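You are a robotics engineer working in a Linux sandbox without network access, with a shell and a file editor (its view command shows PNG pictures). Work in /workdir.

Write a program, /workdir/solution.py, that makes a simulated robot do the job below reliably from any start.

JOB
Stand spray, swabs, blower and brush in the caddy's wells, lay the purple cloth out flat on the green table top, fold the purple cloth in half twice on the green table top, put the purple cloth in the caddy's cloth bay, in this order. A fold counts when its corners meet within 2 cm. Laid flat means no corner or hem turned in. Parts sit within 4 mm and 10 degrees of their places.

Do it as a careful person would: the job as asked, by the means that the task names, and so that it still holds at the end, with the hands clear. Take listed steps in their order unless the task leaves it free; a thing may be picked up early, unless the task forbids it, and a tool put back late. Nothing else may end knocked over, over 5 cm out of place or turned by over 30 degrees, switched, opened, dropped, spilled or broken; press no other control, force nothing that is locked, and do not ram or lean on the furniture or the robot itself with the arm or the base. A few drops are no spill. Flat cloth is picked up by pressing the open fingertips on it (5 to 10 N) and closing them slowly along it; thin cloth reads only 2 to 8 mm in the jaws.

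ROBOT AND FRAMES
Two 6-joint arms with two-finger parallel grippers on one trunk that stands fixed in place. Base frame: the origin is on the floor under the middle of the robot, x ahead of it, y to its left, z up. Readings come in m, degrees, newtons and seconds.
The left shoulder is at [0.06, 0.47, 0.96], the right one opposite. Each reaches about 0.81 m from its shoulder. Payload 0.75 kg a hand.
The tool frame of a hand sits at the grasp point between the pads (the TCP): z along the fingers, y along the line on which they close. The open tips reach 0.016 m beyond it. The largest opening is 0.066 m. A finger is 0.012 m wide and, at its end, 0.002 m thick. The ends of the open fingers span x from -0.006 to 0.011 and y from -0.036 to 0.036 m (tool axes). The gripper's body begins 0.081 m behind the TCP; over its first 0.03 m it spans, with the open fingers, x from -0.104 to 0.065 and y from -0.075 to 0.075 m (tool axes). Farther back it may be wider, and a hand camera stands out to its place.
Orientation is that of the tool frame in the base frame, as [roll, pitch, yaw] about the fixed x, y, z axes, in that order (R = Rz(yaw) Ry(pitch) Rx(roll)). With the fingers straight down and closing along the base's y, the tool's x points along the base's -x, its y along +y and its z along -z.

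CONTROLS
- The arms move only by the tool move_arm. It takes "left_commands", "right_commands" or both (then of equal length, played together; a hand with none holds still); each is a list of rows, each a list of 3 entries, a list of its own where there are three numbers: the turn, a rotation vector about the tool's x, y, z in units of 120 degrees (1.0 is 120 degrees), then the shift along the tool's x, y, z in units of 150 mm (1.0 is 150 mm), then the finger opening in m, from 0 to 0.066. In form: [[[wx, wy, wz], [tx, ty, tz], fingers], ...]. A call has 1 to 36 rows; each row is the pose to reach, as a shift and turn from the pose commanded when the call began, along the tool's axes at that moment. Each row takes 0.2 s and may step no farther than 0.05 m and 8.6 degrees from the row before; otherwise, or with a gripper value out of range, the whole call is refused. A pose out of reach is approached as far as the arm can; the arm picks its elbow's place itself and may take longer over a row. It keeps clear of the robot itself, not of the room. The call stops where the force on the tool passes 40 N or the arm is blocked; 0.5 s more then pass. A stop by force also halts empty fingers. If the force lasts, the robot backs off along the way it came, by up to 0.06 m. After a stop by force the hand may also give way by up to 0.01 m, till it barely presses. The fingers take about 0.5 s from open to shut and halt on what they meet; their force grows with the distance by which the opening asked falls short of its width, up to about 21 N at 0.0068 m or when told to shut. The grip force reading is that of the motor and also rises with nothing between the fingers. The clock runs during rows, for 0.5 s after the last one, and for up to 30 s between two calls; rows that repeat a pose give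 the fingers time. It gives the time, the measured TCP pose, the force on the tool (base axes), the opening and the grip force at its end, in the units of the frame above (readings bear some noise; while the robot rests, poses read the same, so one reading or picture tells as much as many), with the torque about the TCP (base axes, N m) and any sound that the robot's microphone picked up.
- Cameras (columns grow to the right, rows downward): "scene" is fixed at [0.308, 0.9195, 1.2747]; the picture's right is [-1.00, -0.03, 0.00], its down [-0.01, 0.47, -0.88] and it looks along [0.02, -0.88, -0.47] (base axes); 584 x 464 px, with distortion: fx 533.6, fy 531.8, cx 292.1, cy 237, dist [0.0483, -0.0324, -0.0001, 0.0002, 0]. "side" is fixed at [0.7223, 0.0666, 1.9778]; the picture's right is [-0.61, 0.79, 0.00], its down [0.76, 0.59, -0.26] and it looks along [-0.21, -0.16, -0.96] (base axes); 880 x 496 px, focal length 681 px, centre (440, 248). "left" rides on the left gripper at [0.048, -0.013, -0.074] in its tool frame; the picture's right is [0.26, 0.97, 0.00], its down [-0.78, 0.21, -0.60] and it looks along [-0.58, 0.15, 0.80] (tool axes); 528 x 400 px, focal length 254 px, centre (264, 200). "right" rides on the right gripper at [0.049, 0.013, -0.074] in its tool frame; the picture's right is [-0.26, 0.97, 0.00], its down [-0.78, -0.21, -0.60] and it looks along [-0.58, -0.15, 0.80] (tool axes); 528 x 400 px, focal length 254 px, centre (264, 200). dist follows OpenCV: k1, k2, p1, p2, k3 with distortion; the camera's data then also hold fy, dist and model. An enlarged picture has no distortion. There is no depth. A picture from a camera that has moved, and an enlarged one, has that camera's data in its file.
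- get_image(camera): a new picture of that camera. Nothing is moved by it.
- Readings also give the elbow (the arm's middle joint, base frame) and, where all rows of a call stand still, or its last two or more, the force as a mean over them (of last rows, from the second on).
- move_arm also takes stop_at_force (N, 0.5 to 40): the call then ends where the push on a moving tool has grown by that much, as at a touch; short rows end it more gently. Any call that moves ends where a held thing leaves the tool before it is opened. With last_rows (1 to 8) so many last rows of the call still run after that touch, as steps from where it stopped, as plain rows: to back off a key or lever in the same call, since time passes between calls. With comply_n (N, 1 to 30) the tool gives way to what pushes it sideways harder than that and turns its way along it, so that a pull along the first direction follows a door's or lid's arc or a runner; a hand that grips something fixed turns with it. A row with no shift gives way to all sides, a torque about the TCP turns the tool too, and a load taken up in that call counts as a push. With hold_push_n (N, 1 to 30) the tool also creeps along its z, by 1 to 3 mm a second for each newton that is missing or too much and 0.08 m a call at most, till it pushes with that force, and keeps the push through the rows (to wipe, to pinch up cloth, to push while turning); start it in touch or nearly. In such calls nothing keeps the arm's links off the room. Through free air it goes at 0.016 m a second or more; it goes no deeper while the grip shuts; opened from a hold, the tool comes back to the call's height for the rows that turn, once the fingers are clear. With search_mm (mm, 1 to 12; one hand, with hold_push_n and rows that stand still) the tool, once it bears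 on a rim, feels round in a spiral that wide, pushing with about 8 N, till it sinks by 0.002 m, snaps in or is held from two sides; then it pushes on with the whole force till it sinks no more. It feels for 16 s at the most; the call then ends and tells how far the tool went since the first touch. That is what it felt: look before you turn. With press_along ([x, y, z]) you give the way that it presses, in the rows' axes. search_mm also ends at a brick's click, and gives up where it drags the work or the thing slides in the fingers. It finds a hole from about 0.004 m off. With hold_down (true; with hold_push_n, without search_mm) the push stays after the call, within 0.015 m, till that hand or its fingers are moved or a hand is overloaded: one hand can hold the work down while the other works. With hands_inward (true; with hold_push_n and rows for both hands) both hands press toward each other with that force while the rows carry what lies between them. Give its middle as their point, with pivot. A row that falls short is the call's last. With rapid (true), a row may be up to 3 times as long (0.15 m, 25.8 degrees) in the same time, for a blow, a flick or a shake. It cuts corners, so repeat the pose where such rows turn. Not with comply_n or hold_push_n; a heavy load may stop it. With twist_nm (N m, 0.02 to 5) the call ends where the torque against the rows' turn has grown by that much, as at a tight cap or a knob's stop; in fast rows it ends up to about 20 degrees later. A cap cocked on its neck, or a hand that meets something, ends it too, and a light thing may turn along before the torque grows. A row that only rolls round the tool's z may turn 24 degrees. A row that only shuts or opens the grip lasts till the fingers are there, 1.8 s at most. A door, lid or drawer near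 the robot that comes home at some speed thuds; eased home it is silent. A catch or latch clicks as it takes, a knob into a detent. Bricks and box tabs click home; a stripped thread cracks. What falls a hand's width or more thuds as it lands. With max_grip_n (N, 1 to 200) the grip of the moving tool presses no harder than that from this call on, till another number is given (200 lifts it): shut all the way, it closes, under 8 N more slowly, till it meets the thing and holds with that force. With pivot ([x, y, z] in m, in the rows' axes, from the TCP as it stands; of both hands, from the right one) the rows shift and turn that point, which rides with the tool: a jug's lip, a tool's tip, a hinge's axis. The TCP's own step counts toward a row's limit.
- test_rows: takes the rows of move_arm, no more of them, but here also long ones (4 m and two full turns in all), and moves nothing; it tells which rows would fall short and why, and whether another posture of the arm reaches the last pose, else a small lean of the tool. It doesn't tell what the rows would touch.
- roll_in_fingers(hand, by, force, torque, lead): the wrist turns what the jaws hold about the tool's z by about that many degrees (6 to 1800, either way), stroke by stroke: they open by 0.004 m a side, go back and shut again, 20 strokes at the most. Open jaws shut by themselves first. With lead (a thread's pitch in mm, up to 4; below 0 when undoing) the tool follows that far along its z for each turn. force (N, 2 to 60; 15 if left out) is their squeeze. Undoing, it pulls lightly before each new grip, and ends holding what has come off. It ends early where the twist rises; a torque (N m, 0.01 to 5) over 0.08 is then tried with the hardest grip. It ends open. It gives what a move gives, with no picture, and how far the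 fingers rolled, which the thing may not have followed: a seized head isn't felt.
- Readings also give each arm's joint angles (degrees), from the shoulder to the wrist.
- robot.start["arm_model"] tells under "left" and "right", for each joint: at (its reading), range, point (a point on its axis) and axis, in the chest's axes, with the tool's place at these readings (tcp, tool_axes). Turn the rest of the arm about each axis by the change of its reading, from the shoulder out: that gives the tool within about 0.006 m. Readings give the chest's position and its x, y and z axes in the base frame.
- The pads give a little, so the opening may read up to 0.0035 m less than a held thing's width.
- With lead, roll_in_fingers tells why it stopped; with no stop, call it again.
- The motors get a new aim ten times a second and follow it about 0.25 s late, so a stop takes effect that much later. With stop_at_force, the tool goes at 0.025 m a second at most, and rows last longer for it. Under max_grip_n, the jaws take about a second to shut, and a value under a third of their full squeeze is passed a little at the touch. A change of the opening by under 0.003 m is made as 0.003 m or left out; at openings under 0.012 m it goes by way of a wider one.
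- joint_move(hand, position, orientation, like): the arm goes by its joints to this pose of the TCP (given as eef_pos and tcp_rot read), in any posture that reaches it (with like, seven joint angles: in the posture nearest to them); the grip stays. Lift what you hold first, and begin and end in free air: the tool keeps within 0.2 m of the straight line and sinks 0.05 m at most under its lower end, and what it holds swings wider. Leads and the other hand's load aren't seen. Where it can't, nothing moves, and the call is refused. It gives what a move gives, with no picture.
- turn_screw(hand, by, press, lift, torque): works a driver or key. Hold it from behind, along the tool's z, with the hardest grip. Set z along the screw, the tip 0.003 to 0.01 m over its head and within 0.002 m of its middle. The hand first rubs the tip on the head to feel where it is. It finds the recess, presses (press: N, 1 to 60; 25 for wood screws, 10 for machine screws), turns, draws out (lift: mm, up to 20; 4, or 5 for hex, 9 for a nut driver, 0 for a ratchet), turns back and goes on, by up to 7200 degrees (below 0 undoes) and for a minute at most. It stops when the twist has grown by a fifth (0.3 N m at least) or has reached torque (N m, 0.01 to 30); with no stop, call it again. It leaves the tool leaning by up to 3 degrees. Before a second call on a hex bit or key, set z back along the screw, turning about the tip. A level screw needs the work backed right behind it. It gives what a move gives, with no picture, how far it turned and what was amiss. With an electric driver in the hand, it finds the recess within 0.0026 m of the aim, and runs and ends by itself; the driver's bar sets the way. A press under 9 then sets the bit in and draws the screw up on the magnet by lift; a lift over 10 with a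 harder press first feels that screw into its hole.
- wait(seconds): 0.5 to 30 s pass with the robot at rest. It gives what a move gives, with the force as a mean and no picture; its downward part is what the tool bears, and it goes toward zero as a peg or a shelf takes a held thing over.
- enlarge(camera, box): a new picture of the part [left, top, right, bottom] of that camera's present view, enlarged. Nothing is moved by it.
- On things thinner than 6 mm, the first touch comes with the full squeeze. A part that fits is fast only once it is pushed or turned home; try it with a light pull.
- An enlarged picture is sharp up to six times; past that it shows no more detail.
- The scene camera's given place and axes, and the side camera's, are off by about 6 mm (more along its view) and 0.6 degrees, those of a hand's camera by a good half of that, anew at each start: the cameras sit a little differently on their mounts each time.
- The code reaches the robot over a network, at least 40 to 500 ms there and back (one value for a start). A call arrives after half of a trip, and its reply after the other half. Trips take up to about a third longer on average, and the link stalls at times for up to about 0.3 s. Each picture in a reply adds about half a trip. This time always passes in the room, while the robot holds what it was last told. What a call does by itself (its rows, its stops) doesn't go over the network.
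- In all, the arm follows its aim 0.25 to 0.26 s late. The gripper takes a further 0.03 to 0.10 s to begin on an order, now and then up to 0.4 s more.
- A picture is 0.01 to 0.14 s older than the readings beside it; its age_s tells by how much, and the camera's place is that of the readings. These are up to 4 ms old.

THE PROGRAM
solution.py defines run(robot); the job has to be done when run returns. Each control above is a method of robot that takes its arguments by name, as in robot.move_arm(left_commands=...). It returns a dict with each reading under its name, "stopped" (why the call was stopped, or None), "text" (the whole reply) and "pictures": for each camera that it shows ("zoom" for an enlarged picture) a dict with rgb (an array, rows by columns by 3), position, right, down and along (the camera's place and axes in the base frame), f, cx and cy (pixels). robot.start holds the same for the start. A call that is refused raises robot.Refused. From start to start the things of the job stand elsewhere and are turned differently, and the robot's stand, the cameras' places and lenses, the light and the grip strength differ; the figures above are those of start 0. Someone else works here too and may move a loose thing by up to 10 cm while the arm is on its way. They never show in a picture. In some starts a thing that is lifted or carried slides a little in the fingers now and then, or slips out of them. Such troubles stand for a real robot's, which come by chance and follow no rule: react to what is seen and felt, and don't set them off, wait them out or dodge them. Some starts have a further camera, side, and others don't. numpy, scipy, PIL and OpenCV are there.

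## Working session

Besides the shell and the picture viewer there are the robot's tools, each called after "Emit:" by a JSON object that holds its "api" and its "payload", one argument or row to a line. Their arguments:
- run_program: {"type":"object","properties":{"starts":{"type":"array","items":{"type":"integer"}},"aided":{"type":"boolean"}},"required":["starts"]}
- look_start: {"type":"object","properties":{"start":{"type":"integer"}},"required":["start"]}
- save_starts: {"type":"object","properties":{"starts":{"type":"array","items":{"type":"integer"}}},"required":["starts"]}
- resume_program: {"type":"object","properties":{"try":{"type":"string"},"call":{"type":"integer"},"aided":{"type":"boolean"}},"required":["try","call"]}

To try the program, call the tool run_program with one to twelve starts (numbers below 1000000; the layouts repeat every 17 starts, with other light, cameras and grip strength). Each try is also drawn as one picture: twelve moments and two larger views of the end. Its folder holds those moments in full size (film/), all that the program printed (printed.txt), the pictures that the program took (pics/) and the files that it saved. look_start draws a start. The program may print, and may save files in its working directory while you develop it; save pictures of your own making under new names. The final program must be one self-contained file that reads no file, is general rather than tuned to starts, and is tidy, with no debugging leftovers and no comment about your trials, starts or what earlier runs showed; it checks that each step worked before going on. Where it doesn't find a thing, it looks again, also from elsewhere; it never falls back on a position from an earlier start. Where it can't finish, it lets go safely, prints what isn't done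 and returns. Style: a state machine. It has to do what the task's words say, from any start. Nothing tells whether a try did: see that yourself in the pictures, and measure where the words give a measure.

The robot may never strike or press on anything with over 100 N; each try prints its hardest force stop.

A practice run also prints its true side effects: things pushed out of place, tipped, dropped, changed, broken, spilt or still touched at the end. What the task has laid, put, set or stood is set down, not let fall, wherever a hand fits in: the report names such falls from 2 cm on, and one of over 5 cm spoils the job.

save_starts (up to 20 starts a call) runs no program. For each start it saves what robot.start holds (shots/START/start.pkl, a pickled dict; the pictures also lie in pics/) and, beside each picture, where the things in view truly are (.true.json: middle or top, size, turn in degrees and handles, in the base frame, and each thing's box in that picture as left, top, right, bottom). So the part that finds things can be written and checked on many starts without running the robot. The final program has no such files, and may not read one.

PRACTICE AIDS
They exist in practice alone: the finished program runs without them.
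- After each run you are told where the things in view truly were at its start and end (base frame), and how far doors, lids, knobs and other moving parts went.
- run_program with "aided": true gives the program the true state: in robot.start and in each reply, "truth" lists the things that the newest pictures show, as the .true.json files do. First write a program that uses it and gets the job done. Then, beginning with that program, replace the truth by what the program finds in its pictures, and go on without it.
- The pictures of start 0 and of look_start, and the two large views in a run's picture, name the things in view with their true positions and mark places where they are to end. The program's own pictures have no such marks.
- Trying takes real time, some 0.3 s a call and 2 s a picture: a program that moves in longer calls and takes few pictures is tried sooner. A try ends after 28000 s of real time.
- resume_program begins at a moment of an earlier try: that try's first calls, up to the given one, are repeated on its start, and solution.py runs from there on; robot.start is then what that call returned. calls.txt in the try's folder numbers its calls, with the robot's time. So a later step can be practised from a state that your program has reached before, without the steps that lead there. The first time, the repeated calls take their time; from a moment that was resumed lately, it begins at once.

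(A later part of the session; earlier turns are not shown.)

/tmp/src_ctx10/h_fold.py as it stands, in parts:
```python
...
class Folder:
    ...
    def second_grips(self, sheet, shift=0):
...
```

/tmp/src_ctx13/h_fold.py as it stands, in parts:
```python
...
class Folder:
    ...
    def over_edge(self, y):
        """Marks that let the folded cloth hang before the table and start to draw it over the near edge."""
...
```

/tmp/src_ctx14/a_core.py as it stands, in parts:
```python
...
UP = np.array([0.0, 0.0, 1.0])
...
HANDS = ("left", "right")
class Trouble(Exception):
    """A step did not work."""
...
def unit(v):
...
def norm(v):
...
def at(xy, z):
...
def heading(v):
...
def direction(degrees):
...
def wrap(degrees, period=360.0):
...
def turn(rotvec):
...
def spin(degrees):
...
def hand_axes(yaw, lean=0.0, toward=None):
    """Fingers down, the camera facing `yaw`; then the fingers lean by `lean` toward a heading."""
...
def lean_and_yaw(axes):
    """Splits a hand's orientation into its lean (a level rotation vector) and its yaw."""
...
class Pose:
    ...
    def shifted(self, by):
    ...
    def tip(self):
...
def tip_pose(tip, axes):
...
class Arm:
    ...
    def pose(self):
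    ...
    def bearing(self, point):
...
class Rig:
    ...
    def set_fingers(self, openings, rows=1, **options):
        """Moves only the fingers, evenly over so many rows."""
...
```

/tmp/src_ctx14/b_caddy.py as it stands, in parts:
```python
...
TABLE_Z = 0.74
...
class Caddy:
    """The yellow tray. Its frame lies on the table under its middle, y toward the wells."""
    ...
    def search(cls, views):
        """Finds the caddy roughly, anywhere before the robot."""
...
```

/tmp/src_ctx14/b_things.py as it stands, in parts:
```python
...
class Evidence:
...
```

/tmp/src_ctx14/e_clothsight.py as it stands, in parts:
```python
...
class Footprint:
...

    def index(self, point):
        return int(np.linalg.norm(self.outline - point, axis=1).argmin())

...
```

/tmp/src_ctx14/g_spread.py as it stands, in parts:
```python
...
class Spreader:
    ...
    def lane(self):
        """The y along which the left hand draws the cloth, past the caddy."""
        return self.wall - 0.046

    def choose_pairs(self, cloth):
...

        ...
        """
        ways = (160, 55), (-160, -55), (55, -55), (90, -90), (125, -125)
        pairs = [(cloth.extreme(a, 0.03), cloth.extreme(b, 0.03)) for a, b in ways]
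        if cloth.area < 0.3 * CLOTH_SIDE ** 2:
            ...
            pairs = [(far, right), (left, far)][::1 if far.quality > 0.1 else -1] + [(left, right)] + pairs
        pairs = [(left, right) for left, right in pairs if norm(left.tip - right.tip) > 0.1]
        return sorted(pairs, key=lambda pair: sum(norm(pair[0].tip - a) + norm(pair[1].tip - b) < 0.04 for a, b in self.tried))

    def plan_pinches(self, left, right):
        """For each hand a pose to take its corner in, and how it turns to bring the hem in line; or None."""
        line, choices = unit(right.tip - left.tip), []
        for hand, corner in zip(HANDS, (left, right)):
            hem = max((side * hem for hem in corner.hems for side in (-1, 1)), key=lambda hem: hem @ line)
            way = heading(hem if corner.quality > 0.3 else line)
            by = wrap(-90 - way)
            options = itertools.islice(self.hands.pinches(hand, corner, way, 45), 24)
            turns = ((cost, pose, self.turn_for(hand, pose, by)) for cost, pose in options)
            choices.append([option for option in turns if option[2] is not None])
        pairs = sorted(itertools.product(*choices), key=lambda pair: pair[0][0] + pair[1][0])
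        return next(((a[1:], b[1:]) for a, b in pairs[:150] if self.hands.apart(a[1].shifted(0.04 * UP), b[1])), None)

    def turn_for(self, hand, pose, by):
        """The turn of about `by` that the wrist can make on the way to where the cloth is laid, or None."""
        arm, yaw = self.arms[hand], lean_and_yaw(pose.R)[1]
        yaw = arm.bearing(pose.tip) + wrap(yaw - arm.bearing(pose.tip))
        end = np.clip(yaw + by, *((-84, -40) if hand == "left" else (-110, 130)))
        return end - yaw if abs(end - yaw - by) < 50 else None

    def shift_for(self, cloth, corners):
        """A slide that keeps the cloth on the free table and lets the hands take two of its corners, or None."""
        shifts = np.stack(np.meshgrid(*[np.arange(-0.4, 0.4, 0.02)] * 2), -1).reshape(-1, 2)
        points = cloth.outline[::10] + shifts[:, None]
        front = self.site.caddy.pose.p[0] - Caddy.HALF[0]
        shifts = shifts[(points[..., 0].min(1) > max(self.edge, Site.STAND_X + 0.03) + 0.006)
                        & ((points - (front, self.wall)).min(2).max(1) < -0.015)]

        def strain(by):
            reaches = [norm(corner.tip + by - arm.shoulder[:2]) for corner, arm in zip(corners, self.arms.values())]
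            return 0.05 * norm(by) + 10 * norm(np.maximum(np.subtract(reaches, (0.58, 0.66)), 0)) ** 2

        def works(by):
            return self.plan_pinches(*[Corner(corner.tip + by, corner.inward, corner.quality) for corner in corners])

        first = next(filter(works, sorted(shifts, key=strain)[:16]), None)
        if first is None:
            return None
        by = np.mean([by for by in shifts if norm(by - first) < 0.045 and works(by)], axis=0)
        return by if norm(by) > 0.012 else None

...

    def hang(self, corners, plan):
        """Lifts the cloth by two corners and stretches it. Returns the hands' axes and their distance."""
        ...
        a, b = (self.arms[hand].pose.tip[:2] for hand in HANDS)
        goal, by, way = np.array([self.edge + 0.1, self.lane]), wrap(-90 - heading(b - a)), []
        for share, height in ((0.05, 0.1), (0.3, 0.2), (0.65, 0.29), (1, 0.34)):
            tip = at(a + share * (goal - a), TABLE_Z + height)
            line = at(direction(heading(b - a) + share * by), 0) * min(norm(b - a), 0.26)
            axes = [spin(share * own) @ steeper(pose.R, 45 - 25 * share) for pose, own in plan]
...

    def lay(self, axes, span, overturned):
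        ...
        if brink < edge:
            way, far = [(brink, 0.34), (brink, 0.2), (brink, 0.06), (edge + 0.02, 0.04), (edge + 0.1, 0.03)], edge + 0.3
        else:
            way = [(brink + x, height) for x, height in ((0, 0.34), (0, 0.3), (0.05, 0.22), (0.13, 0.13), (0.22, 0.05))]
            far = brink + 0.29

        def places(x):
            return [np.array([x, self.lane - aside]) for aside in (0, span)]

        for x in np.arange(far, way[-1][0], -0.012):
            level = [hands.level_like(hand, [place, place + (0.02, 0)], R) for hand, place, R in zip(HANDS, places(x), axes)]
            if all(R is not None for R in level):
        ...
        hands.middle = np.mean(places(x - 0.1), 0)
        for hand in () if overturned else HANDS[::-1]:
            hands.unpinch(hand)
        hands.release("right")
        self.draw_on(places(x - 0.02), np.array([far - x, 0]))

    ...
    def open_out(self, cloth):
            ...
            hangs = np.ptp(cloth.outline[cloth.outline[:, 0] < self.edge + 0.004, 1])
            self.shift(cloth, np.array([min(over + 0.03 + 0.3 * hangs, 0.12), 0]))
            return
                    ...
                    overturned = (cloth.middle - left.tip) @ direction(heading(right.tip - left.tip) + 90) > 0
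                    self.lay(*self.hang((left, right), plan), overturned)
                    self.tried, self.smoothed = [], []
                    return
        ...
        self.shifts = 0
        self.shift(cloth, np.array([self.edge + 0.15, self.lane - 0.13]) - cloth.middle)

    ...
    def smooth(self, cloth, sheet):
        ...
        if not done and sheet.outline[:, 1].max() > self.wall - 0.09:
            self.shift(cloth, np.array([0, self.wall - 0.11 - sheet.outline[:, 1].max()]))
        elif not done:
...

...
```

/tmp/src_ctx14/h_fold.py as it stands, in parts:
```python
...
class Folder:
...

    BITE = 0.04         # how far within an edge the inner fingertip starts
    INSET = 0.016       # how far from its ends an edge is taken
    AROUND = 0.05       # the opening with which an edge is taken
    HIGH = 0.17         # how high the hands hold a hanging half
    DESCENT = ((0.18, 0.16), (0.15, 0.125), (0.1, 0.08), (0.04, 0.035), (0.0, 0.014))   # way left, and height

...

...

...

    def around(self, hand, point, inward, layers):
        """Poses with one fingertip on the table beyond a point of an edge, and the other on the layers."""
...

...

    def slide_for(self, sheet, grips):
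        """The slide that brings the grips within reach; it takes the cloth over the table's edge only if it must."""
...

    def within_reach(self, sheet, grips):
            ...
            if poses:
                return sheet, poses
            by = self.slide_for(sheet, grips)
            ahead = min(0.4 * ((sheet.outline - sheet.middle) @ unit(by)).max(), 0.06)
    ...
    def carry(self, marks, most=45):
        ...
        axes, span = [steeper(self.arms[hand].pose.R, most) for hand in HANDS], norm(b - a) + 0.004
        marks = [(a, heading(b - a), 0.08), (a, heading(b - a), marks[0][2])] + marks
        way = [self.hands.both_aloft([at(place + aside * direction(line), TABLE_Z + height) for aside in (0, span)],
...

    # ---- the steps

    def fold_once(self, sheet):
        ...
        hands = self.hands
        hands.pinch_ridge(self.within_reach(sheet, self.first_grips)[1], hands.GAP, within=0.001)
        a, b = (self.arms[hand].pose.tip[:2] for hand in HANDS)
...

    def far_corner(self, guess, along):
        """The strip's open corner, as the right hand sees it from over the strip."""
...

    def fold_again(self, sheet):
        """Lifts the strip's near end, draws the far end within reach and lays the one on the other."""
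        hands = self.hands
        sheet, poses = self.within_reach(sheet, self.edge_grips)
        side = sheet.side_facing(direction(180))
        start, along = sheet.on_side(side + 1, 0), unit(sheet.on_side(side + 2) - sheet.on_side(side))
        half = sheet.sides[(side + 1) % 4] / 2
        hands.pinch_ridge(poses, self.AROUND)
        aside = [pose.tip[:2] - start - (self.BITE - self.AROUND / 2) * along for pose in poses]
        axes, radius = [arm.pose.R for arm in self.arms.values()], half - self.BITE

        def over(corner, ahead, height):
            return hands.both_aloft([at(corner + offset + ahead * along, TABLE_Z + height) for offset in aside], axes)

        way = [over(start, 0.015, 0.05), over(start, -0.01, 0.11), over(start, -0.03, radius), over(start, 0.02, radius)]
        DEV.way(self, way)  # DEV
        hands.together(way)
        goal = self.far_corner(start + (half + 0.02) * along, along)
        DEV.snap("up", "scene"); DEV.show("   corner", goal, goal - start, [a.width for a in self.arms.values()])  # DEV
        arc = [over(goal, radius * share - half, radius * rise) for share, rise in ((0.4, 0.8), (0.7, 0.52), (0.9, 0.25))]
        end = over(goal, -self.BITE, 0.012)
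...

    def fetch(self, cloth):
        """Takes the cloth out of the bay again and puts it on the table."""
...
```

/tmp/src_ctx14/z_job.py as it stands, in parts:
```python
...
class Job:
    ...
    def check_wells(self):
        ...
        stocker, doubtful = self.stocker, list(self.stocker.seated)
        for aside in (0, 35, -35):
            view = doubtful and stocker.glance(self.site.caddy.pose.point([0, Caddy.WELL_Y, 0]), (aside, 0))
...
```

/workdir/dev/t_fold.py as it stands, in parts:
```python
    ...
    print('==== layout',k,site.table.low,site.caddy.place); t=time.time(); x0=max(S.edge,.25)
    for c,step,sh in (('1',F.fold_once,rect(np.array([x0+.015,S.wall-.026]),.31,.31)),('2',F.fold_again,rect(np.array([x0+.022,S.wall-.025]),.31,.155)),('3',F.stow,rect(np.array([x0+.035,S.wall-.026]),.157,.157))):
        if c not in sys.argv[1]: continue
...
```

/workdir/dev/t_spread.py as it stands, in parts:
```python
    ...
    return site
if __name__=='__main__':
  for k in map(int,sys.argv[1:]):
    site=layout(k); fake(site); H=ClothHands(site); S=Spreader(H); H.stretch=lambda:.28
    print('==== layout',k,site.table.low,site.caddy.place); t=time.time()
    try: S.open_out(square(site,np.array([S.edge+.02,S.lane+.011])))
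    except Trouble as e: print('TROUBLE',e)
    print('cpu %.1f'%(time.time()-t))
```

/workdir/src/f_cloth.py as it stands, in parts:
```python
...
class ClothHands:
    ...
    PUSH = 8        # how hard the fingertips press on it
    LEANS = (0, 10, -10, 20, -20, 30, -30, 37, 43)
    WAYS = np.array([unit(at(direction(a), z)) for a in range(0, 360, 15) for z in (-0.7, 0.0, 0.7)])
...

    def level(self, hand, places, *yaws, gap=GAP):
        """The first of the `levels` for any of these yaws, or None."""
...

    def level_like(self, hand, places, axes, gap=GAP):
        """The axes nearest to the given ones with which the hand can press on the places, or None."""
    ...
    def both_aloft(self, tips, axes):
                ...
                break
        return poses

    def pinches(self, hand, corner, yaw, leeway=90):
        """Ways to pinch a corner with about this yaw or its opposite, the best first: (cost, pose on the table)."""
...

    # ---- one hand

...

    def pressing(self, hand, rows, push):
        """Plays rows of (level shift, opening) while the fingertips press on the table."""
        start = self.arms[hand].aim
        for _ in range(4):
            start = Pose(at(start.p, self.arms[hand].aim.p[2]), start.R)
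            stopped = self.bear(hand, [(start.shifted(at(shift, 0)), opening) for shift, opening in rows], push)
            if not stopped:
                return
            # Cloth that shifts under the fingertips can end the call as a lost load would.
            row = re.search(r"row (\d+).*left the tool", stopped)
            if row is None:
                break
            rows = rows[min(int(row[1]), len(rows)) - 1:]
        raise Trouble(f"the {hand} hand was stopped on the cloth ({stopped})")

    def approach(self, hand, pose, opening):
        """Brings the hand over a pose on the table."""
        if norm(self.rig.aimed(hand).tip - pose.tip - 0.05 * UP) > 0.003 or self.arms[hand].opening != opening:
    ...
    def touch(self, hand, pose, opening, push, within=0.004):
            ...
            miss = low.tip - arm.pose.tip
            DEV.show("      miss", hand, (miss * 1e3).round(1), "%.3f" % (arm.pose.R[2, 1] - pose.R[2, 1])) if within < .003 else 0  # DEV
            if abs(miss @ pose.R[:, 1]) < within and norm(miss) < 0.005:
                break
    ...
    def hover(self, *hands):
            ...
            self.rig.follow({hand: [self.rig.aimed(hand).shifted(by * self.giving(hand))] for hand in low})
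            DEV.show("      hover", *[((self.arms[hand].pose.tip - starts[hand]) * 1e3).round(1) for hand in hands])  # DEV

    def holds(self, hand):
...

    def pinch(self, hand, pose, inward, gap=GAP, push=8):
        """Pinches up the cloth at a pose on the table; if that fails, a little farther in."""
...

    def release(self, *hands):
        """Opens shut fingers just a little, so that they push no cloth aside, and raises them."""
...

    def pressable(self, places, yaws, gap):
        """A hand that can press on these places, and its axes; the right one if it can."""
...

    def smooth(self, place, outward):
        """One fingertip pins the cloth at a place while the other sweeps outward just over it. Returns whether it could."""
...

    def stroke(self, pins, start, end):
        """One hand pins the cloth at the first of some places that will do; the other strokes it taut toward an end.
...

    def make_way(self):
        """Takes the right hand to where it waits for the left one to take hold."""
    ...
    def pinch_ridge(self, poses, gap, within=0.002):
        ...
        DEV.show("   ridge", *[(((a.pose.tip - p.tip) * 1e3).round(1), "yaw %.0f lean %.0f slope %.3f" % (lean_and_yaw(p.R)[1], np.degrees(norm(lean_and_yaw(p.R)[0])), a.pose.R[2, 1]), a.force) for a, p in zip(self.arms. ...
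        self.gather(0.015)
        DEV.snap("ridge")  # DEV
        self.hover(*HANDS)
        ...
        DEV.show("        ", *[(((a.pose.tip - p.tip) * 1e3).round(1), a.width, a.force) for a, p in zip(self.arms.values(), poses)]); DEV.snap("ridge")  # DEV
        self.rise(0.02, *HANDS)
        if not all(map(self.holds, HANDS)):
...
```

```bash
cd /workdir && rm -rf /tmp/src_ctx15 && cp -r src /tmp/src_ctx15 && python - <<'E'
import re
def sub(path,old,new,count=1):
    s=open(path).read(); assert old in s,(path,old); open(path,'w').write(s.replace(old,new,count))
def cut(path,start,end,new):
    s=open(path).read(); i=s.index(start); j=s.index(end,i); open(path,'w').write(s[:i]+new+s[j:])
f='src/f_cloth.py'
sub(f,"LEANS = (0, 10, -10, 20, -20, 30, -30, 37, 43)","LEANS = (0, 10, -10, 20, -20, 30, -30, 37, -35, 43)")
cut(f,"    def pinches(self","    # ---- one hand",'''    def pinches(self, hand, corner, yaws):
        """Ways to pinch a corner, given yaws with their costs, the best first: (cost, pose on the table)."""
        for cost, yaw in sorted(yaws):
            x, y = direction(yaw), direction(yaw + 90)
            place = corner.tip + sum(hem * (0.005 + (self.GAP / 2 + 0.002) * abs(y @ hem) + 0.007 * abs(x @ hem))
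                                     for hem in corner.hems)
            for R in itertools.islice(self.levels(hand, [place], yaw), 4):
                yield cost + (1 - R[2, 2] ** 2) * 2, tip_pose(at(place, TABLE_Z), R)

''')
cut(f,"    def pressing(self","    def approach(",'''    def pressing(self, hand, rows, push):
        """Plays rows of (level shift and turn, opening) while the fingertips press on the table."""
        start = self.arms[hand].aim
        for _ in range(4):
            start = Pose(at(start.p, self.arms[hand].aim.p[2]), start.R)
            stopped = self.bear(hand, [(tip_pose(start.tip + at(move, 0), spin(sum(move[2:])) @ start.R), opening)
                                       for move, opening in rows], push)
            if not stopped:
                return
            # Cloth that shifts under the fingertips can end the call as a lost load would.
            row = re.search(r"row (\\d+).*left the tool", stopped)
            if row is None:
                break
            rows = rows[min(int(row[1]), len(rows)) - 1:]
        raise Trouble(f"the {hand} hand was stopped on the cloth ({stopped})")

''')
cut(f,"    def pinch(self","    def release(",'''    def pinch(self, hand, pose, inward):
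        """Pinches up the cloth at a pose on the table; if that fails, a little farther in."""
        for deeper in (0.0, 0.004, 0.012):
            self.touch(hand, pose.shifted(at(deeper * inward, 0)), self.GAP, self.PUSH)
            self.pressing(hand, [((0, 0), opening) for opening in np.linspace(self.GAP, 0, 4)[1:]], self.PUSH)
            self.rise(0.02, hand)
            DEV.show("   pinch", hand, pose.tip[:2].round(3), "yaw %.0f lean %.0f" % (lean_and_yaw(pose.R)[1], np.degrees(norm(lean_and_yaw(pose.R)[0]))), self.arms[hand].width)  # DEV
            if self.holds(hand):
                return
        raise Trouble(f"the {hand} hand got no hold of the cloth")

    def unpinch(self, hand, outward):
        """Lets go while pressing, which spreads the pleat again. Only the outer jaw moves."""
        jaw = self.arms[hand].pose.R[:2, 1]
        away = jaw * np.sign(jaw @ outward) / 2 + 0.1 * outward
        self.pressing(hand, [((0, 0), 0.0)] * 6, 6)
        self.pressing(hand, [(away * w, w) for w in np.r_[np.linspace(0.014, self.GAP + 0.006, 4), self.GAP + 0.006]], 6)

''')
cut(f,"    def pressable(self","    def smooth(",'''    def pressable(self, places, yaws, gap, turning=0):
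        """A hand that can press on these places, turning on the way to the last, and its axes; or None."""
        for hand in HANDS[::-1]:
            for yaw in sorted(yaws, key=lambda yaw: abs(wrap(yaw + turning / 2 - self.arms[hand].bearing(places[0])))):
                for R in self.levels(hand, places[:1], yaw, gap):
                    if self.can_press(hand, places[-1:], spin(turning) @ R, gap):
                        return hand, R
        return None

    def slide(self, hand, by, turning=0):
        """Slides and turns the cloth on which the hand presses, and lifts the hand."""
        arm = self.arms[hand]
        goal = arm.pose.tip[:2] + by
        for angle in turning, 0:
            rest = goal - arm.pose.tip[:2]
            count = min(int(max(norm(rest) / 0.012, abs(angle) / 4)) + 1, 36)
            if norm(rest) > 0.004 or angle:
                self.pressing(hand, [(np.r_[rest, angle] * (i + 1) / count, arm.opening) for i in range(count)], 3)
        self.rise(0.04, hand)

    def drag(self, start, by, turning=0):
        """Presses on a spot of the cloth and slides it over the table, as far as one hand gets."""
        for share in (1, 0.7, 0.4):
            found = self.pressable([start, start + share * by], range(0, 360, 30), self.GAP, share * turning)
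            if found:
                self.site.use(found[0])
                self.touch(found[0], tip_pose(at(start, TABLE_Z), found[1]), self.GAP, 3, within=0.01)
                self.slide(found[0], share * by, share * turning)
                self.middle = self.middle + share * by
                return
        raise Trouble("no hand gets to that part of the cloth")

''')
cut(f,"    def level(self, hand, places, *yaws","    def level_like(","")
cut(f,"    def stroke(self","    def make_way(","")
sub(f,"if abs(miss @ pose.R[:, 1]) < within and norm(miss) < 0.005:","if abs(miss @ pose.R[:, 1]) < within and norm(miss) < max(within, 0.005):")
cut(f,"        self.gather(0.015)\n","        self.rise(0.02, *HANDS)",'''        for width in np.linspace(gap, 0.017, round((gap - 0.017) / 0.014) + 1)[1:]:
            self.gather(width)
        self.hover(*HANDS)
        for width in (0.011, 0.0):
            self.rig.set_fingers(dict.fromkeys(HANDS, width), rows=2 if width == 0 else 1)
        DEV.show("        ", *[(((a.pose.tip - p.tip) * 1e3).round(1), a.width, a.force) for a, p in zip(self.arms.values(), poses)]); DEV.snap("ridge")  # DEV
''')
sub(f,'''            DEV.show("      hover", *[((self.arms[hand].pose.tip - starts[hand]) * 1e3).round(1) for hand in hands])  # DEV\n''',"")
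sub(f,'''            DEV.show("      miss", hand, (miss * 1e3).round(1), "%.3f" % (arm.pose.R[2, 1] - pose.R[2, 1])) if within < .003 else 0  # DEV\n''',"")

g='src/g_spread.py'
sub(g,'''        return self.wall - 0.046
''','''        return self.wall - 0.046
''')
cut(g,"        ways = (160, 55), (-160","        pairs = [(cloth.extreme(a","        ways = (160, 55), (55, -55), (-160, -55), (125, -125), (90, -90)\n")
sub(g,"if norm(left.tip - right.tip) > 0.1]","if 0.1 < norm(left.tip - right.tip) < 1.08 * CLOTH_SIDE]")
cut(g,"    def plan_pinches(","    def hang(",'''    def plan_pinches(self, left, right):
        """For each hand a pose to take its corner in, and how it turns to bring the hem in line; or None.

        The jaws close along the hem, so that the hem stays straight between the hands.
        """
        line, choices = unit(right.tip - left.tip), []
        for hand, corner, aside in zip(HANDS, (left, right), (0.0, 0.24)):
            hem = max((side * hem for hem in corner.hems for side in (-1, 1)), key=lambda hem: hem @ line)
            way, arm, yaws = heading(hem if corner.quality > 0.3 else line), self.arms[hand], []
            by = wrap(-90 - way)
            for side, off in itertools.product((90, -90), (0, -15, 15, -30, 30)):
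                first = wrap(way + side + off - arm.bearing(corner.tip))
                last = first + arm.bearing(corner.tip) + by - arm.bearing((self.edge + 0.2, self.lane - aside))
                if abs(first) < 158 and abs(last) < 150:
                    yaws.append(((off / 25) ** 2 + (first / 250) ** 2 + (last / 100) ** 2, way + side + off))
            choices.append([(cost, pose, by) for cost, pose in itertools.islice(self.hands.pinches(hand, corner, yaws), 16)])
            if not choices[-1]:
                return None
        pairs = sorted(itertools.product(*choices), key=lambda pair: pair[0][0] + pair[1][0])
        return next(((a[1:], b[1:]) for a, b in pairs[:120] if self.hands.apart(a[1].shifted(0.04 * UP), b[1])), None)

    def shift_for(self, cloth, corners):
        """A slide and turn that keep the cloth on the free table and let the hands take two corners; or None."""
        steps, front = np.arange(-0.4, 0.4, 0.02), self.site.caddy.pose.p[0] - Caddy.HALF[0]
        moves = []
        for angle in (0, -15, 15, -30, 30):
            shifts = np.array(list(itertools.product(steps, steps, [angle])))
            points = cloth.moved(cloth.outline[::10], (0, 0, angle)) + shifts[:, None, :2]
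            moves += list(shifts[(points[..., 0].min(1) > max(self.edge, Site.STAND_X + 0.03) + 0.006)
                                 & ((points - (front, self.wall)).min(2).max(1) < -0.015)])

        def moved(move):
            return [Corner(cloth.moved(corner.tip, move), direction(heading(corner.inward) + move[2]), corner.quality)
                    for corner in corners]

        def strain(move):
            reaches = [norm(corner.tip - arm.shoulder[:2]) for corner, arm in zip(moved(move), self.arms.values())]
            return (0.05 * norm(move[:2]) + (move[2] / 200) ** 2
                    + 10 * norm(np.maximum(np.subtract(reaches, (0.59, 0.66)), 0)) ** 2)

        def works(move):
            return self.plan_pinches(*moved(move))

        first = next(filter(works, sorted(moves, key=strain)[:16]), None)
        if first is None:
            return None
        move = np.mean([move for move in moves if norm(move - first) < 0.03 and works(move)], axis=0)
        return move if norm(move) > 0.012 else None

    def shift(self, cloth, move):
        """Slides and turns the whole cloth, by a spot from which it trails along like that."""
        DEV.show("   shift", move)  # DEV
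        self.shifts += 1
        way = unit(move[:2])
        ahead = 0.55 * ((cloth.outline - cloth.middle) @ way).max()
        aside = np.clip(0.14 * cloth.area * np.radians(move[2]) / max(norm(move[:2]), 0.01), -0.09, 0.09)
        spot = cloth.inside(cloth.middle + ahead * way + aside * direction(heading(way) - 90), 0.03)
        self.hands.drag(spot, cloth.moved(spot, move) - spot, move[2])

''')
sub(g,"goal, by, way = np.array([self.edge + 0.1, self.lane]),","goal, by, way = np.array([self.edge + 0.1, self.lane - 0.02]),")
sub(g,"min(norm(b - a), 0.26)","min(norm(b - a), 0.21)")
sub(g,"(edge + 0.1, 0.03)], edge + 0.3\n","(edge + 0.1, 0.03)], edge + 0.325\n")
sub(g,"far = brink + 0.29","far = brink + 0.315")
sub(g,"[np.array([x, self.lane - aside]) for aside in (0, span)]","[np.array([x, self.wall - 0.03 - hands.GAP - aside]) for aside in (0, span)]")
sub(g,"hands.level_like(hand, [place, place + (0.02, 0)], R) for hand, place, R in zip(HANDS, places(x), axes)]",
      "hands.level_like(hand, [place, place + (0, 0.025 * side)], R)\n                     for hand, place, R, side in zip(HANDS, places(x), axes, (1, -1))]")
sub(g,'''        for hand in () if overturned else HANDS[::-1]:
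            hands.unpinch(hand)
''','''        for hand, outward in () if overturned else (("right", direction(-90)), ("left", direction(90))):
            hands.unpinch(hand, outward)
        DEV.snap("unpinched")  # DEV
''')
sub(g,"self.draw_on(places(x - 0.02), np.array([far - x, 0]))","self.draw_on(places(x - 0.008), np.array([far - x, 0]))")
sub(g,"np.array([min(over + 0.03 + 0.3 * hangs, 0.12), 0]))","np.array([min(over + 0.03 + 0.3 * hangs, 0.12), 0, 0]))")
sub(g,'''                    self.lay(*self.hang((left, right), plan), overturned)
''','''                    axes, span = self.hang((left, right), plan)
                    if span > CLOTH_SIDE - 0.025:   # these are opposite corners: it would only be laid doubled
                        self.put_down()
                    else:
                        self.lay(axes, span, overturned)
''')
sub(g,"self.shift(cloth, np.array([self.edge + 0.15, self.lane - 0.13]) - cloth.middle)","self.shift(cloth, at(np.array([self.edge + 0.17, self.lane - 0.15]) - cloth.middle, -20))")
sub(g,"np.array([0, self.wall - 0.11 - sheet.outline[:, 1].max()]))","np.array([0, self.wall - 0.11 - sheet.outline[:, 1].max(), 0]))")
e='src/e_clothsight.py'
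sub(e,"    def index(self, point):",'''    def moved(self, points, move):
        """Where points of the cloth get to when it is slid and turned by (x, y, degrees)."""
        return self.middle + move[:2] + (points - self.middle) @ spin(move[2])[:2, :2].T

    def index(self, point):''')

h='src/h_fold.py'
cut(h,"    BITE = 0.04","    HIGH = 0.17",'''    WIDE = 0.06         # the opening with which two layers are pinched
    AROUND = 0.05       # the opening with which the closed edge is taken
    BITE = 0.03         # how far within that edge the inner fingertip starts
''')
cut(h,"    def around(self","    def slide_for(",'''    def second_grips(self, sheet, shift=0):
        return self.grips(self.across(sheet, sheet.side_facing(direction(90)), (0.02, 0.024)) + shift, self.WIDE)

    def around(self, hand, point, inward):
        """Poses with one fingertip on the table beyond a point of an edge, and the other on the layers."""
        place = point + (self.BITE - self.AROUND / 2) * inward
        tilt = turn(0.004 / self.AROUND * np.cross(at(inward, 0), UP))
        for yaw, lean in itertools.product(heading(inward) + np.array([90, -90]), self.hands.LEANS):
            R, wrist = tilt @ hand_axes(yaw, lean), wrap(yaw - self.arms[hand].bearing(place))
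            if abs(wrist) < 145 and self.hands.can_press(hand, [place], R, self.AROUND):
                # The hands lean apart already, as they must in the bay.
                leaning = R[1, 2] - (0.6 if hand == "right" else -0.3)
                yield (wrist / 300) ** 2 + 4 * leaning ** 2, tip_pose(at(place, TABLE_Z), R)

    def last_grips(self, sheet, shift=0):
        """For each hand a pose around the far edge, the closed one; or None."""
        side = sheet.side_facing(direction(0))
        a, b = sheet.on_side(side, 0.86) + shift, sheet.on_side(side, 0.14) + shift
        return self.best_pair([list(self.around(hand, point, direction(heading(b - a) - 90)))
                               for hand, point in zip(HANDS, (a, b))])

''')
sub(h,"                return sheet, poses\n","                return poses\n")
sub(h,"marks = [(a, heading(b - a), 0.08), (a, heading(b - a), marks[0][2])] + marks","marks = [(a, heading(b - a), 0.08), (a, heading(b - a), self.HIGH)] + marks")
sub(h,"    # ---- the steps\n",'''    def over_edge(self, y):
        """Marks that let the folded cloth hang before the table and start to draw it over the near edge."""
        edge, brink = self.spreader.edge, self.spreader.brink
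        if brink < edge:
            way = ((brink, self.HIGH), (brink, 0.07), (edge + 0.02, 0.05), (edge + 0.07, 0.045))
        else:
            way = ((brink, self.HIGH), (brink, 0.15), (brink + 0.03, 0.11), (brink + 0.075, 0.07))
        return [(np.array([x, y]), -90, height) for x, height in way]

    # ---- the steps
''')
sub(h,"self.within_reach(sheet, self.first_grips)[1], hands.GAP, within=0.001)","self.within_reach(sheet, self.first_grips), hands.GAP, within=0.001)")
cut(h,"    def far_corner(","    def fetch(",'''    def fold_again(self, sheet):
        """Leaves a square by the near edge, its newly closed edge on the far side."""
        hands = self.hands
        hands.pinch_ridge(self.within_reach(sheet, self.second_grips), self.WIDE)
        marks = self.over_edge(self.spreader.lane)
        end = marks[-1][0] + (0.09 if self.spreader.brink < self.spreader.edge else 0.13, 0)
        self.carry(marks + [(end - (0.03, 0), -90, 0.03), (end, -90, 0.014)])
        hands.middle = end - (0.05, 0.055)

    def stow(self, sheet):
        """Takes the folded cloth by its closed edge and draws it over the caddy's rim into the bay."""
        hands = self.hands
        hands.pinch_ridge(self.within_reach(sheet, self.last_grips), self.AROUND)
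        caddy, aside = self.site.caddy, Caddy.BAY[1] + hands.span() / 2
        way = [(caddy.pose.point([x, aside, 0])[:2], np.degrees(caddy.place[2]) - 90, height)
               for x, height in ((-0.095, 0.06), (-0.02, 0.05), (0.035, 0.035), (0.06, 0.024))]
        self.carry(self.over_edge(way[0][0][1])[:-1] + way)
        hands.middle = caddy.pose.point([*Caddy.BAY, 0])[:2]

''')
z='src/z_job.py'
sub(z,"for aside in (0, 35, -35):","for aside in (80, 50, 0, -50):")
E
sed -i 's/H.stretch=lambda:.28/H.stretch=lambda:.225/' dev/t_spread.py; python dev/t_spread.py 0 8 1 3 6 12 14 2>&1 | cut -c1-200
```

```text
==== layout 0 [ 0.328 -0.648] [ 0.5544  0.1884 -0.0004]
   pair q1.00 q1.00 False
   shift [ 0.008 -0.064  0.   ]
Traceback (most recent call last):
  File "/workdir/dev/t_spread.py", line 20, in <module>
    try: S.open_out(square(site,np.array([S.edge+.02,S.lane+.011])))
         ~~~~~~~~~~^^^^^^^^^^^^^^^^^^^^^^^^^^^^^^^^^^^^^^^^^^^^^^^^^
  File "/tmp/off_src.py", line 2334, in open_out
    self.shift(cloth, by)
    ~~~~~~~~~~^^^^^^^^^^^
  File "/tmp/off_src.py", line 2241, in shift
    self.hands.drag(spot, cloth.moved(spot, move) - spot, move[2])
    ~~~~~~~~~~~~~~~^^^^^^^^^^^^^^^^^^^^^^^^^^^^^^^^^^^^^^^^^^^^^^^
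  File "/tmp/off_src.py", line 2056, in drag
    self.middle = self.middle + share * by
                  ~~~~~~~~~~~~^~~~~~~~~~~~
TypeError: unsupported operand type(s) for +: 'NoneType' and 'float'
```

```bash
cd /workdir && python - <<'E'
s=open('dev/t_spread.py').read()
i=s.index("if __name__")
s=s[:i]+'''if __name__=='__main__':
  for k in map(int,sys.argv[2:]):
   for ang in eval(sys.argv[1]):
    site=layout(k); fake(site,False); H=ClothHands(site); S=Spreader(H); H.stretch=lambda:.225; H.middle=np.zeros(2)
    print('==== layout',k,ang,site.table.low,site.caddy.place); t=time.time()
    o=np.array([S.edge+.03+.13*np.sin(np.radians(abs(ang))),S.wall-.03-.14*np.sin(np.radians(abs(ang)))]); done=[]
    sh,lay,un=S.shift,S.lay,H.unpinch
    def shift(c,m): sh(c,m); done.append(m)
    def lay2(*a): lay(*a); done.append(None)
    def un2(h,o): a=H.arms[h]; print('   un',h,a.pose.tip.round(3),'yaw %.0f lean %.0f'%(lean_and_yaw(a.pose.R)[1],np.degrees(norm(lean_and_yaw(a.pose.R)[0])))); un(h,o)
    S.shift,S.lay,H.unpinch=shift,lay2,un2; H.slide=lambda h,by,t=0:print('   slide',h,by,t)
    try:
        for _ in range(4):
            S.open_out(square(site,o,ang))
            if done[-1] is None: break
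            o=o+done[-1][:2]; ang+=done[-1][2]
    except Trouble as e: print('TROUBLE',e)
    print('cpu %.1f'%(time.time()-t))
'''
open('dev/t_spread.py','w').write(s)
E
(python dev/t_spread.py 0,20 0 8 1 3 > /tmp/a.txt 2>&1 &) ; python dev/t_spread.py 0,20 6 12 14 > /tmp/b.txt 2>&1; sleep 20; cut -c1-200 /tmp/a.txt /tmp/b.txt
```

```text
==== layout 0 0 [ 0.328 -0.648] [ 0.5544  0.1884 -0.0004]
   pair q1.00 q1.00 False
   shift [-0.012 -0.064  0.   ]
   slide right [-0.012 -0.064] 0.0
   pair q1.00 q1.00 True
   pinch left [ 0.381 -0.088] yaw 90 lean 20 0.0025
   pinch right [ 0.628 -0.098] yaw 60 lean 37 0.0025
   laid False short 0.180 t 0
   un right [ 0.48  -0.273  0.752] yaw -30 lean 20
   un left [ 0.48  -0.052  0.752] yaw -24 lean 30
   slide right [0.18 0.  ] 0
cpu 2.3
==== layout 0 20 [ 0.328 -0.648] [ 0.5544  0.1884 -0.0004]
   pair q1.00 q1.00 False
   shift [ -0.04  -0.03 -15.  ]
   slide right [-0.0686 -0.0152] -15.0
   pair q0.99 q0.99 True
   pinch left [ 0.385 -0.113] yaw 95 lean 30 0.0025
   pinch right [ 0.633 -0.102] yaw 65 lean 37 0.0025
   laid False short 0.180 t 0
   un right [ 0.48  -0.273  0.752] yaw -30 lean 20
   un left [ 0.48  -0.052  0.752] yaw -24 lean 30
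   slide right [0.18 0.  ] 0
cpu 2.2
==== layout 8 0 [ 0.32  -0.704] [0.5479 0.1485 0.0417]
   pair q1.00 q1.00 True
   pinch left [ 0.385 -0.068] yaw 90 lean 20 0.0025
   pinch right [ 0.632 -0.078] yaw 60 lean 43 0.0025
   laid False short 0.192 t 0
   un right [ 0.46  -0.317  0.752] yaw -30 lean 20
   un left [ 0.46  -0.096  0.752] yaw -24 lean 43
   slide right [0.192 0.   ] 0
cpu 1.1
==== layout 8 20 [ 0.32  -0.704] [0.5479 0.1485 0.0417]
   pair q1.00 q1.00 False
   shift [ -0.035   0.015 -15.   ]
   slide right [-0.0376  0.0469] -15.0
   pair q0.99 q0.99 True
   pinch left [ 0.382 -0.113] yaw 95 lean 30 0.0025
   pinch right [ 0.63  -0.101] yaw 65 lean 37 0.0025
   laid False short 0.192 t 0
   un right [ 0.46  -0.317  0.752] yaw -30 lean 20
   un left [ 0.46  -0.096  0.752] yaw -24 lean 43
   slide right [0.192 0.   ] 0
cpu 2.0
==== layout 1 0 [ 0.276 -0.694] [0.4899 0.1502 0.0329]
   pair q1.00 q1.00 True
   pinch left [ 0.341 -0.066] yaw 90 lean 10 0.0025
   pinch right [ 0.587 -0.071] yaw 75 lean 30 0.0025
   laid False short 0.192 t 0
   un right [ 0.416 -0.314  0.752] yaw -15 lean 20
   un left [ 0.416 -0.093  0.752] yaw -24 lean 30
   slide right [0.192 0.   ] 0
cpu 1.1
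==== layout 1 20 [ 0.276 -0.694] [0.4899 0.1502 0.0329]
   pair q1.00 q1.00 True
   pinch left [ 0.345 -0.164] yaw -70 lean 37 0.0025
   pinch right [ 0.581 -0.089] yaw 80 lean 30 0.0025
   laid False short 0.180 t 0
   un right [ 0.428 -0.314  0.752] yaw -30 lean 20
   un left [ 0.428 -0.093  0.752] yaw 156 lean 30
   slide right [0.18 0.  ] 0
cpu 1.2
==== layout 3 0 [ 0.276 -0.644] [ 0.4977  0.1925 -0.001 ]
   pair q1.00 q1.00 True
   pinch left [ 0.341 -0.02 ] yaw 90 lean 0 0.0025
   pinch right [ 0.588 -0.03 ] yaw 60 lean 37 0.0025
   laid False short 0.120 t 0
   un right [ 0.488 -0.269  0.752] yaw -30 lean 20
   un left [ 0.488 -0.048  0.752] yaw -24 lean 30
   slide right [0.12 0.  ] 0
cpu 1.0
==== layout 3 20 [ 0.276 -0.644] [ 0.4977  0.1925 -0.001 ]
   pair q1.00 q1.00 True
   pinch left [ 0.348 -0.124] yaw -55 lean 20 0.0025
   pinch right [ 0.581 -0.044] yaw 80 lean 43 0.0025
   laid False short 0.132 t 0
   un right [ 0.476 -0.269  0.752] yaw -30 lean 20
   un left [ 0.476 -0.048  0.752] yaw 171 lean 35
   slide right [0.132 0.   ] 0
cpu 1.1
==== layout 6 0 [ 0.228 -0.698] [0.4535 0.1404 0.0035]
   pair q1.00 q1.00 True
   pinch left [ 0.294 -0.078] yaw 75 lean 10 0.0025
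   pinch right [ 0.541 -0.072] yaw 90 lean 20 0.0025
   laid False short 0.132 t 0
   un right [ 0.428 -0.321  0.752] yaw 0 lean 20
   un left [ 0.428 -0.1    0.752] yaw -39 lean 30
   slide right [0.132 0.   ] 0
cpu 1.1
==== layout 6 20 [ 0.228 -0.698] [0.4535 0.1404 0.0035]
   pair q1.00 q1.00 True
   pinch left [ 0.297 -0.171] yaw -70 lean 30 0.0025
   pinch right [ 0.53  -0.086] yaw 110 lean 20 0.0025
   laid False short 0.144 t 0
   un right [ 0.416 -0.321  0.752] yaw 0 lean 20
   un left [ 0.416 -0.1    0.752] yaw 156 lean 30
   slide right [0.144 0.   ] 0
cpu 1.2
==== layout 12 0 [ 0.228 -0.648] [0.4535 0.1904 0.0035]
   pair q1.00 q1.00 True
   pinch left [ 0.293 -0.022] yaw 90 lean 0 0.0025
   pinch right [ 0.541 -0.022] yaw 90 lean 37 0.0025
   laid False short 0.072 t 0
   un right [ 0.488 -0.271  0.752] yaw -0 lean 20
   un left [ 0.488 -0.05   0.752] yaw -12 lean 37
   slide right [0.072 0.   ] 0
cpu 1.0
==== layout 12 20 [ 0.228 -0.648] [0.4535 0.1904 0.0035]
   pair q1.00 q1.00 True
   pinch left [ 0.297 -0.121] yaw -70 lean 20 0.0025
   pinch right [ 0.531 -0.042] yaw 95 lean 30 0.0025
   laid False short 0.060 t 0
   un right [ 0.5   -0.271  0.752] yaw -15 lean 20
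   un left [ 0.5   -0.05   0.752] yaw 156 lean 30
   slide right [0.06 0.  ] 0
cpu 0.9
==== layout 14 0 [ 0.178 -0.648] [0.4035 0.1904 0.0035]
   pair q1.00 q1.00 True
   pinch left [ 0.245 -0.033] yaw 60 lean 30 0.0025
   pinch right [ 0.493 -0.022] yaw 90 lean 20 0.0025
   laid False short 0.012 t 0
   un right [ 0.505 -0.271  0.752] yaw -0 lean 20
   un left [ 0.505 -0.05   0.752] yaw -42 lean 30
   slide right [0.012 0.   ] 0
cpu 0.7
==== layout 14 20 [ 0.178 -0.648] [0.4035 0.1904 0.0035]
   pair q1.00 q1.00 False
   shift [0.03 0.01 0.  ]
   slide right [0.03 0.01] 0.0
   pair q1.00 q1.00 True
   pinch left [ 0.279 -0.111] yaw -70 lean 10 0.0025
   pinch right [ 0.513 -0.032] yaw 95 lean 30 0.0025
   laid False short 0.024 t 0
   un right [ 0.493 -0.271  0.752] yaw -15 lean 20
   un left [ 0.493 -0.05   0.752] yaw 156 lean 30
   slide right [0.024 0.   ] 0
cpu 1.5
```

```bash
cd /workdir && sed -i "s/H.slide=lambda h,by,t=0:print('   slide',h,by,t)/H.slide=lambda h,by,t=0:print('   slide',h,by,t,H.arms[h].pose.tip.round(3),'yaw %.0f'%lean_and_yaw(H.arms[h].pose.R)[1])/" dev/t_spread.py && (python dev/t_spread.py 0, 0 8 1 3 6 12 2>&1 | grep "slide\|===\|un " | cut -c1-150 > /tmp/a.txt &) ; python - <<'E'
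s=open('/workdir/dev/t_fold.py').read()
s=s.replace("np.array([x0+.035,S.wall-.026]),.157,.157","np.array([x0+.02,S.wall-.026]),.16,.157").replace("x0+.015,S.wall-.026","x0+.02,S.wall-.022")
open('/workdir/dev/t_fold.py','w').write(s)
E
python dev/t_fold.py 23 0 8 3 14 2>&1 | cut -c1-170; cat /tmp/a.txt
```

```text
==== layout 0 [ 0.328 -0.648] [ 0.5544  0.1884 -0.0004]
-- fold_again
   ridge (array([ 0.8, -0.9, 12.3]), 'yaw -90 lean 43 slope 0.000', array([-0.4,  0.1,  0.6])) (array([1.1, 0.8, 9.5]), 'yaw 90 lean 20 slope 0.000', array([ 0.1, -0.9, -
         (array([ 3.7, -4.1, 23.4]), 0.0025, array([-0.4,  0.1,  0.6])) (array([ 5.2,  3.8, 20.3]), 0.0025, array([ 0.1, -0.9, -0.2]))
      [516 -31  80] y -90 l 43  [ 517 -138   80] y  90 l 20  
      [516 -31 170] y -90 l 43  [ 517 -138  170] y  90 l 20  
      [275 -28 170] y -91 l 43  [ 275 -135  170] y  89 l 20  
      [275 -28  70] y -91 l 43  [ 275 -135   70] y  89 l 20  
      [355 -28  50] y -91 l 43  [ 355 -135   50] y  89 l 20  
      [405 -28  45] y -91 l 43  [ 405 -135   45] y  89 l 20  
      [465 -28  30] y -91 l 43  [ 465 -135   30] y  89 l 20  
      [495 -28  14] y -91 l 43  [ 495 -135   14] y  89 l 20  
   widths [0.0025, 0.0025]
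-- stow
   nearer [-0.03 -0.  ] misfit 0.0000
   ridge (array([ 0.8, -0.9, 11.6]), 'yaw -88 lean 37 slope -0.080', array([-0.4,  0.1,  0.6])) (array([ 1.2,  0.9, 11.5]), 'yaw 88 lean 37 slope 0.080', array([ 0.1, -0.
         (array([ 3.6, -4.3, 22.8]), 0.0025, array([-0.4,  0.1,  0.6])) (array([ 5.3,  4.1, 22.3]), 0.0025, array([ 0.1, -0.9, -0.2]))
      [484 -34  80] y -88 l 37  [ 485 -143   80] y  88 l 37  
      [484 -34 170] y -88 l 37  [ 485 -143  170] y  88 l 37  
      [275 177 170] y -89 l 37  [275  68 170] y  88 l 37  
      [275 177  70] y -89 l 37  [275  68  70] y  88 l 37  
      [355 177  50] y -89 l 37  [355  68  50] y  88 l 37  
      [459 177  60] y -89 l 37  [459  68  60] y  88 l 37  
      [534 177  50] y -89 l 37  [534  68  50] y  93 l 53  
      [589 177  35] y -89 l 37  [589  68 120] y 103 l 80  
      [614 177  24] y -91 l 39  [614  68 120] y 104 l 79 FAR 
   widths [0.0025, 0.0025]
cpu 1.8
==== layout 8 [ 0.32  -0.704] [0.5479 0.1485 0.0417]
-- fold_again
   nearer [-0.047 -0.001] misfit 0.0000
   ridge (array([ 0.7, -0.9, 11.6]), 'yaw -90 lean 37 slope 0.000', array([-0.5, -0.5, -0.2])) (array([1.3, 0.9, 6.7]), 'yaw -90 lean 0 slope 0.000', array([ 0.1, -0.3, -
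         (array([ 3.3, -4.4, 22.7]), 0.0025, array([-0.5, -0.5, -0.2])) (array([ 5.9,  4.3, 17.2]), 0.0025, array([ 0.1, -0.3, -0.1]))
      [460 -76  80] y -90 l 37  [ 463 -182   80] y -90 l  0  
      [460 -76 170] y -90 l 37  [ 463 -182  170] y -90 l  0  
      [267 -72 170] y -92 l 37  [ 267 -178  170] y -91 l  0  
      [267 -72  70] y -92 l 37  [ 267 -178   70] y -91 l  0  
      [347 -72  50] y -92 l 37  [ 347 -178   50] y -91 l  0  
      [397 -72  45] y -92 l 37  [ 397 -178   45] y -91 l  0  
      [457 -72  30] y -92 l 37  [ 457 -178   30] y -91 l  0  
      [487 -72  20] y -92 l 40  [ 487 -178   14] y -91 l  0  
   widths [0.0025, 0.0025]
-- stow
   nearer [-0.065  0.01 ] misfit 0.0000
   ridge (array([ 0.7, -0.9, 10.8]), 'yaw -89 lean 30 slope -0.080', array([-0.5, -0.5, -0.2])) (array([ 1.3,  1. , 11.5]), 'yaw 88 lean 37 slope 0.080', array([ 0.1, -0.
         (array([ 3.3, -4.5, 21.9]), 0.0025, array([-0.5, -0.5, -0.2])) (array([ 5.8,  4.5, 22. ]), 0.0025, array([ 0.1, -0.3, -0.1]))
      [440 -68  80] y -89 l 30  [ 443 -176   80] y  88 l 37  
      [440 -68 170] y -90 l 33  [ 443 -176  170] y  88 l 37  
      [267 133 170] y -90 l 30  [267  25 170] y  87 l 37  
      [267 133  70] y -90 l 30  [267  25  70] y  87 l 37  
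      [347 133  50] y -90 l 30  [347  25  50] y  87 l 37  
      [454 133  60] y -88 l 30  [458  25  60] y  90 l 37  
      [528 136  50] y -88 l 30  [533  28  50] y  92 l 43  
      [583 138  35] y -88 l 30  [588  30  53] y 102 l 68  
      [608 139  24] y -89 l 32  [613  31 120] y 108 l 81  
   widths [0.0025, 0.0025]
cpu 3.2
==== layout 3 [ 0.276 -0.644] [ 0.4977  0.1925 -0.001 ]
-- fold_again
   ridge (array([ 0.8, -1. , 10.8]), 'yaw -90 lean 30 slope -0.000', array([0.2, 0.2, 1. ])) (array([1.1, 1. , 8.1]), 'yaw -90 lean 10 slope -0.000', array([-0.3, -1.1,  
         (array([ 3.7, -4.5, 21.9]), 0.0025, array([0.2, 0.2, 1. ])) (array([ 5.3,  4.4, 18.8]), 0.0025, array([-0.3, -1.1,  0.2]))
      [464 -27  80] y -90 l 35  [ 465 -133   80] y -90 l 15  
      [464 -27 170] y -90 l 35  [ 465 -133  170] y -90 l 15  
      [223 -24 170] y -91 l 35  [ 223 -130  170] y -91 l 15  
      [223 -24  70] y -91 l 31  [ 223 -130   70] y -91 l 15  
      [303 -24  50] y -91 l 35  [ 303 -130   50] y -91 l 15  
      [353 -24  45] y -91 l 35  [ 353 -130   45] y -91 l 15  
      [413 -24  30] y -91 l 35  [ 413 -130   30] y -91 l 15  
      [443 -24  14] y -91 l 35  [ 443 -130   14] y -91 l 15  
   widths [0.0025, 0.0025]
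-- stow
   ridge (array([ 0.8, -1. , 10.8]), 'yaw -89 lean 30 slope -0.080', array([0.2, 0.2, 1. ])) (array([ 1.1,  1. , 11.5]), 'yaw 88 lean 37 slope 0.080', array([-0.3, -1.1, 
         (array([ 3.6, -4.5, 21.9]), 0.0025, array([0.2, 0.2, 1. ])) (array([ 5.3,  4.4, 22.2]), 0.0025, array([-0.3, -1.1,  0.2]))
      [462 -30  80] y -89 l 30  [ 463 -138   80] y  88 l 37  
      [462 -30 170] y -89 l 30  [ 463 -138  170] y  88 l 37  
      [223 181 170] y -90 l 30  [223  73 170] y  88 l 37  
      [223 181  70] y -90 l 30  [223  73  70] y  87 l 34  
      [303 181  50] y -90 l 30  [303  73  50] y  88 l 37  
      [403 181  60] y -90 l 30  [403  73  60] y  88 l 37  
      [478 181  50] y -90 l 30  [478  72  50] y  88 l 40  
      [533 181  35] y -90 l 30  [533  72  35] y  94 l 56  
      [558 180  24] y -90 l 30  [558  72  60] y  98 l 66  
   widths [0.0025, 0.0025]
cpu 1.2
==== layout 14 [ 0.178 -0.648] [0.4035 0.1904 0.0035]
-- fold_again
   ridge (array([ 0.8, -1. ,  8.2]), 'yaw 90 lean 10 slope -0.000', array([ 0.7, -0.4,  0.3])) (array([1.2, 1.1, 8.1]), 'yaw -90 lean 10 slope 0.000', array([ 0.1, -0.3, 
         (array([ 3.6, -4.8, 19.2]), 0.0025, array([ 0.7, -0.4,  0.3])) (array([ 5.3,  4.9, 18.7]), 0.0025, array([ 0.1, -0.3,  0.4]))
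      [431 -30  80] y  90 l 15  [ 432 -135   80] y -90 l 15  
      [431 -30 170] y  90 l 15  [ 432 -135  170] y -90 l 15  
      [202 -26 170] y  89 l 15  [ 202 -131  170] y -91 l 15  
      [202 -26 150] y  89 l 15  [ 202 -131  150] y -91 l 15  
      [232 -26 110] y  89 l 15  [ 232 -131  110] y -91 l 15  
      [277 -26  70] y  89 l 15  [ 277 -131   70] y -91 l 15  
      [377 -26  30] y  89 l 15  [ 377 -131   30] y -91 l 15  
      [407 -26  14] y  89 l 15  [ 407 -131   14] y -91 l 15  
   widths [0.0025, 0.0025]
-- stow
   ridge (array([ 0.8, -1.1,  9.6]), 'yaw -89 lean 20 slope -0.080', array([ 0.7, -0.4,  0.3])) (array([ 1.2,  1.1, 12.1]), 'yaw 88 lean 43 slope 0.080', array([ 0.1, -0.
         (array([ 3.6, -4.8, 20.6]), 0.0025, array([ 0.7, -0.4,  0.3])) (array([ 5.3,  4.8, 22.8]), 0.0025, array([ 0.1, -0.3,  0.4]))
      [429 -33  80] y -89 l 20  [ 430 -140   80] y  88 l 43  
      [429 -33 170] y -89 l 20  [ 430 -140  170] y  88 l 43  
      [202 178 170] y -90 l 20  [202  70 170] y  87 l 43  
      [202 178 150] y -90 l 20  [202  70 150] y  87 l 43  
      [232 178 110] y -90 l 20  [232  70 110] y  87 l 43  
      [308 178  60] y -90 l 20  [309  70  60] y  87 l 43  
      [383 178  50] y -90 l 20  [384  71  50] y  87 l 43  
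      [438 178  35] y -90 l 20  [439  71  35] y  87 l 43  
      [463 178  24] y -90 l 20  [464  71  24] y  87 l 43  
   widths [0.0025, 0.0025]
cpu 1.2
```

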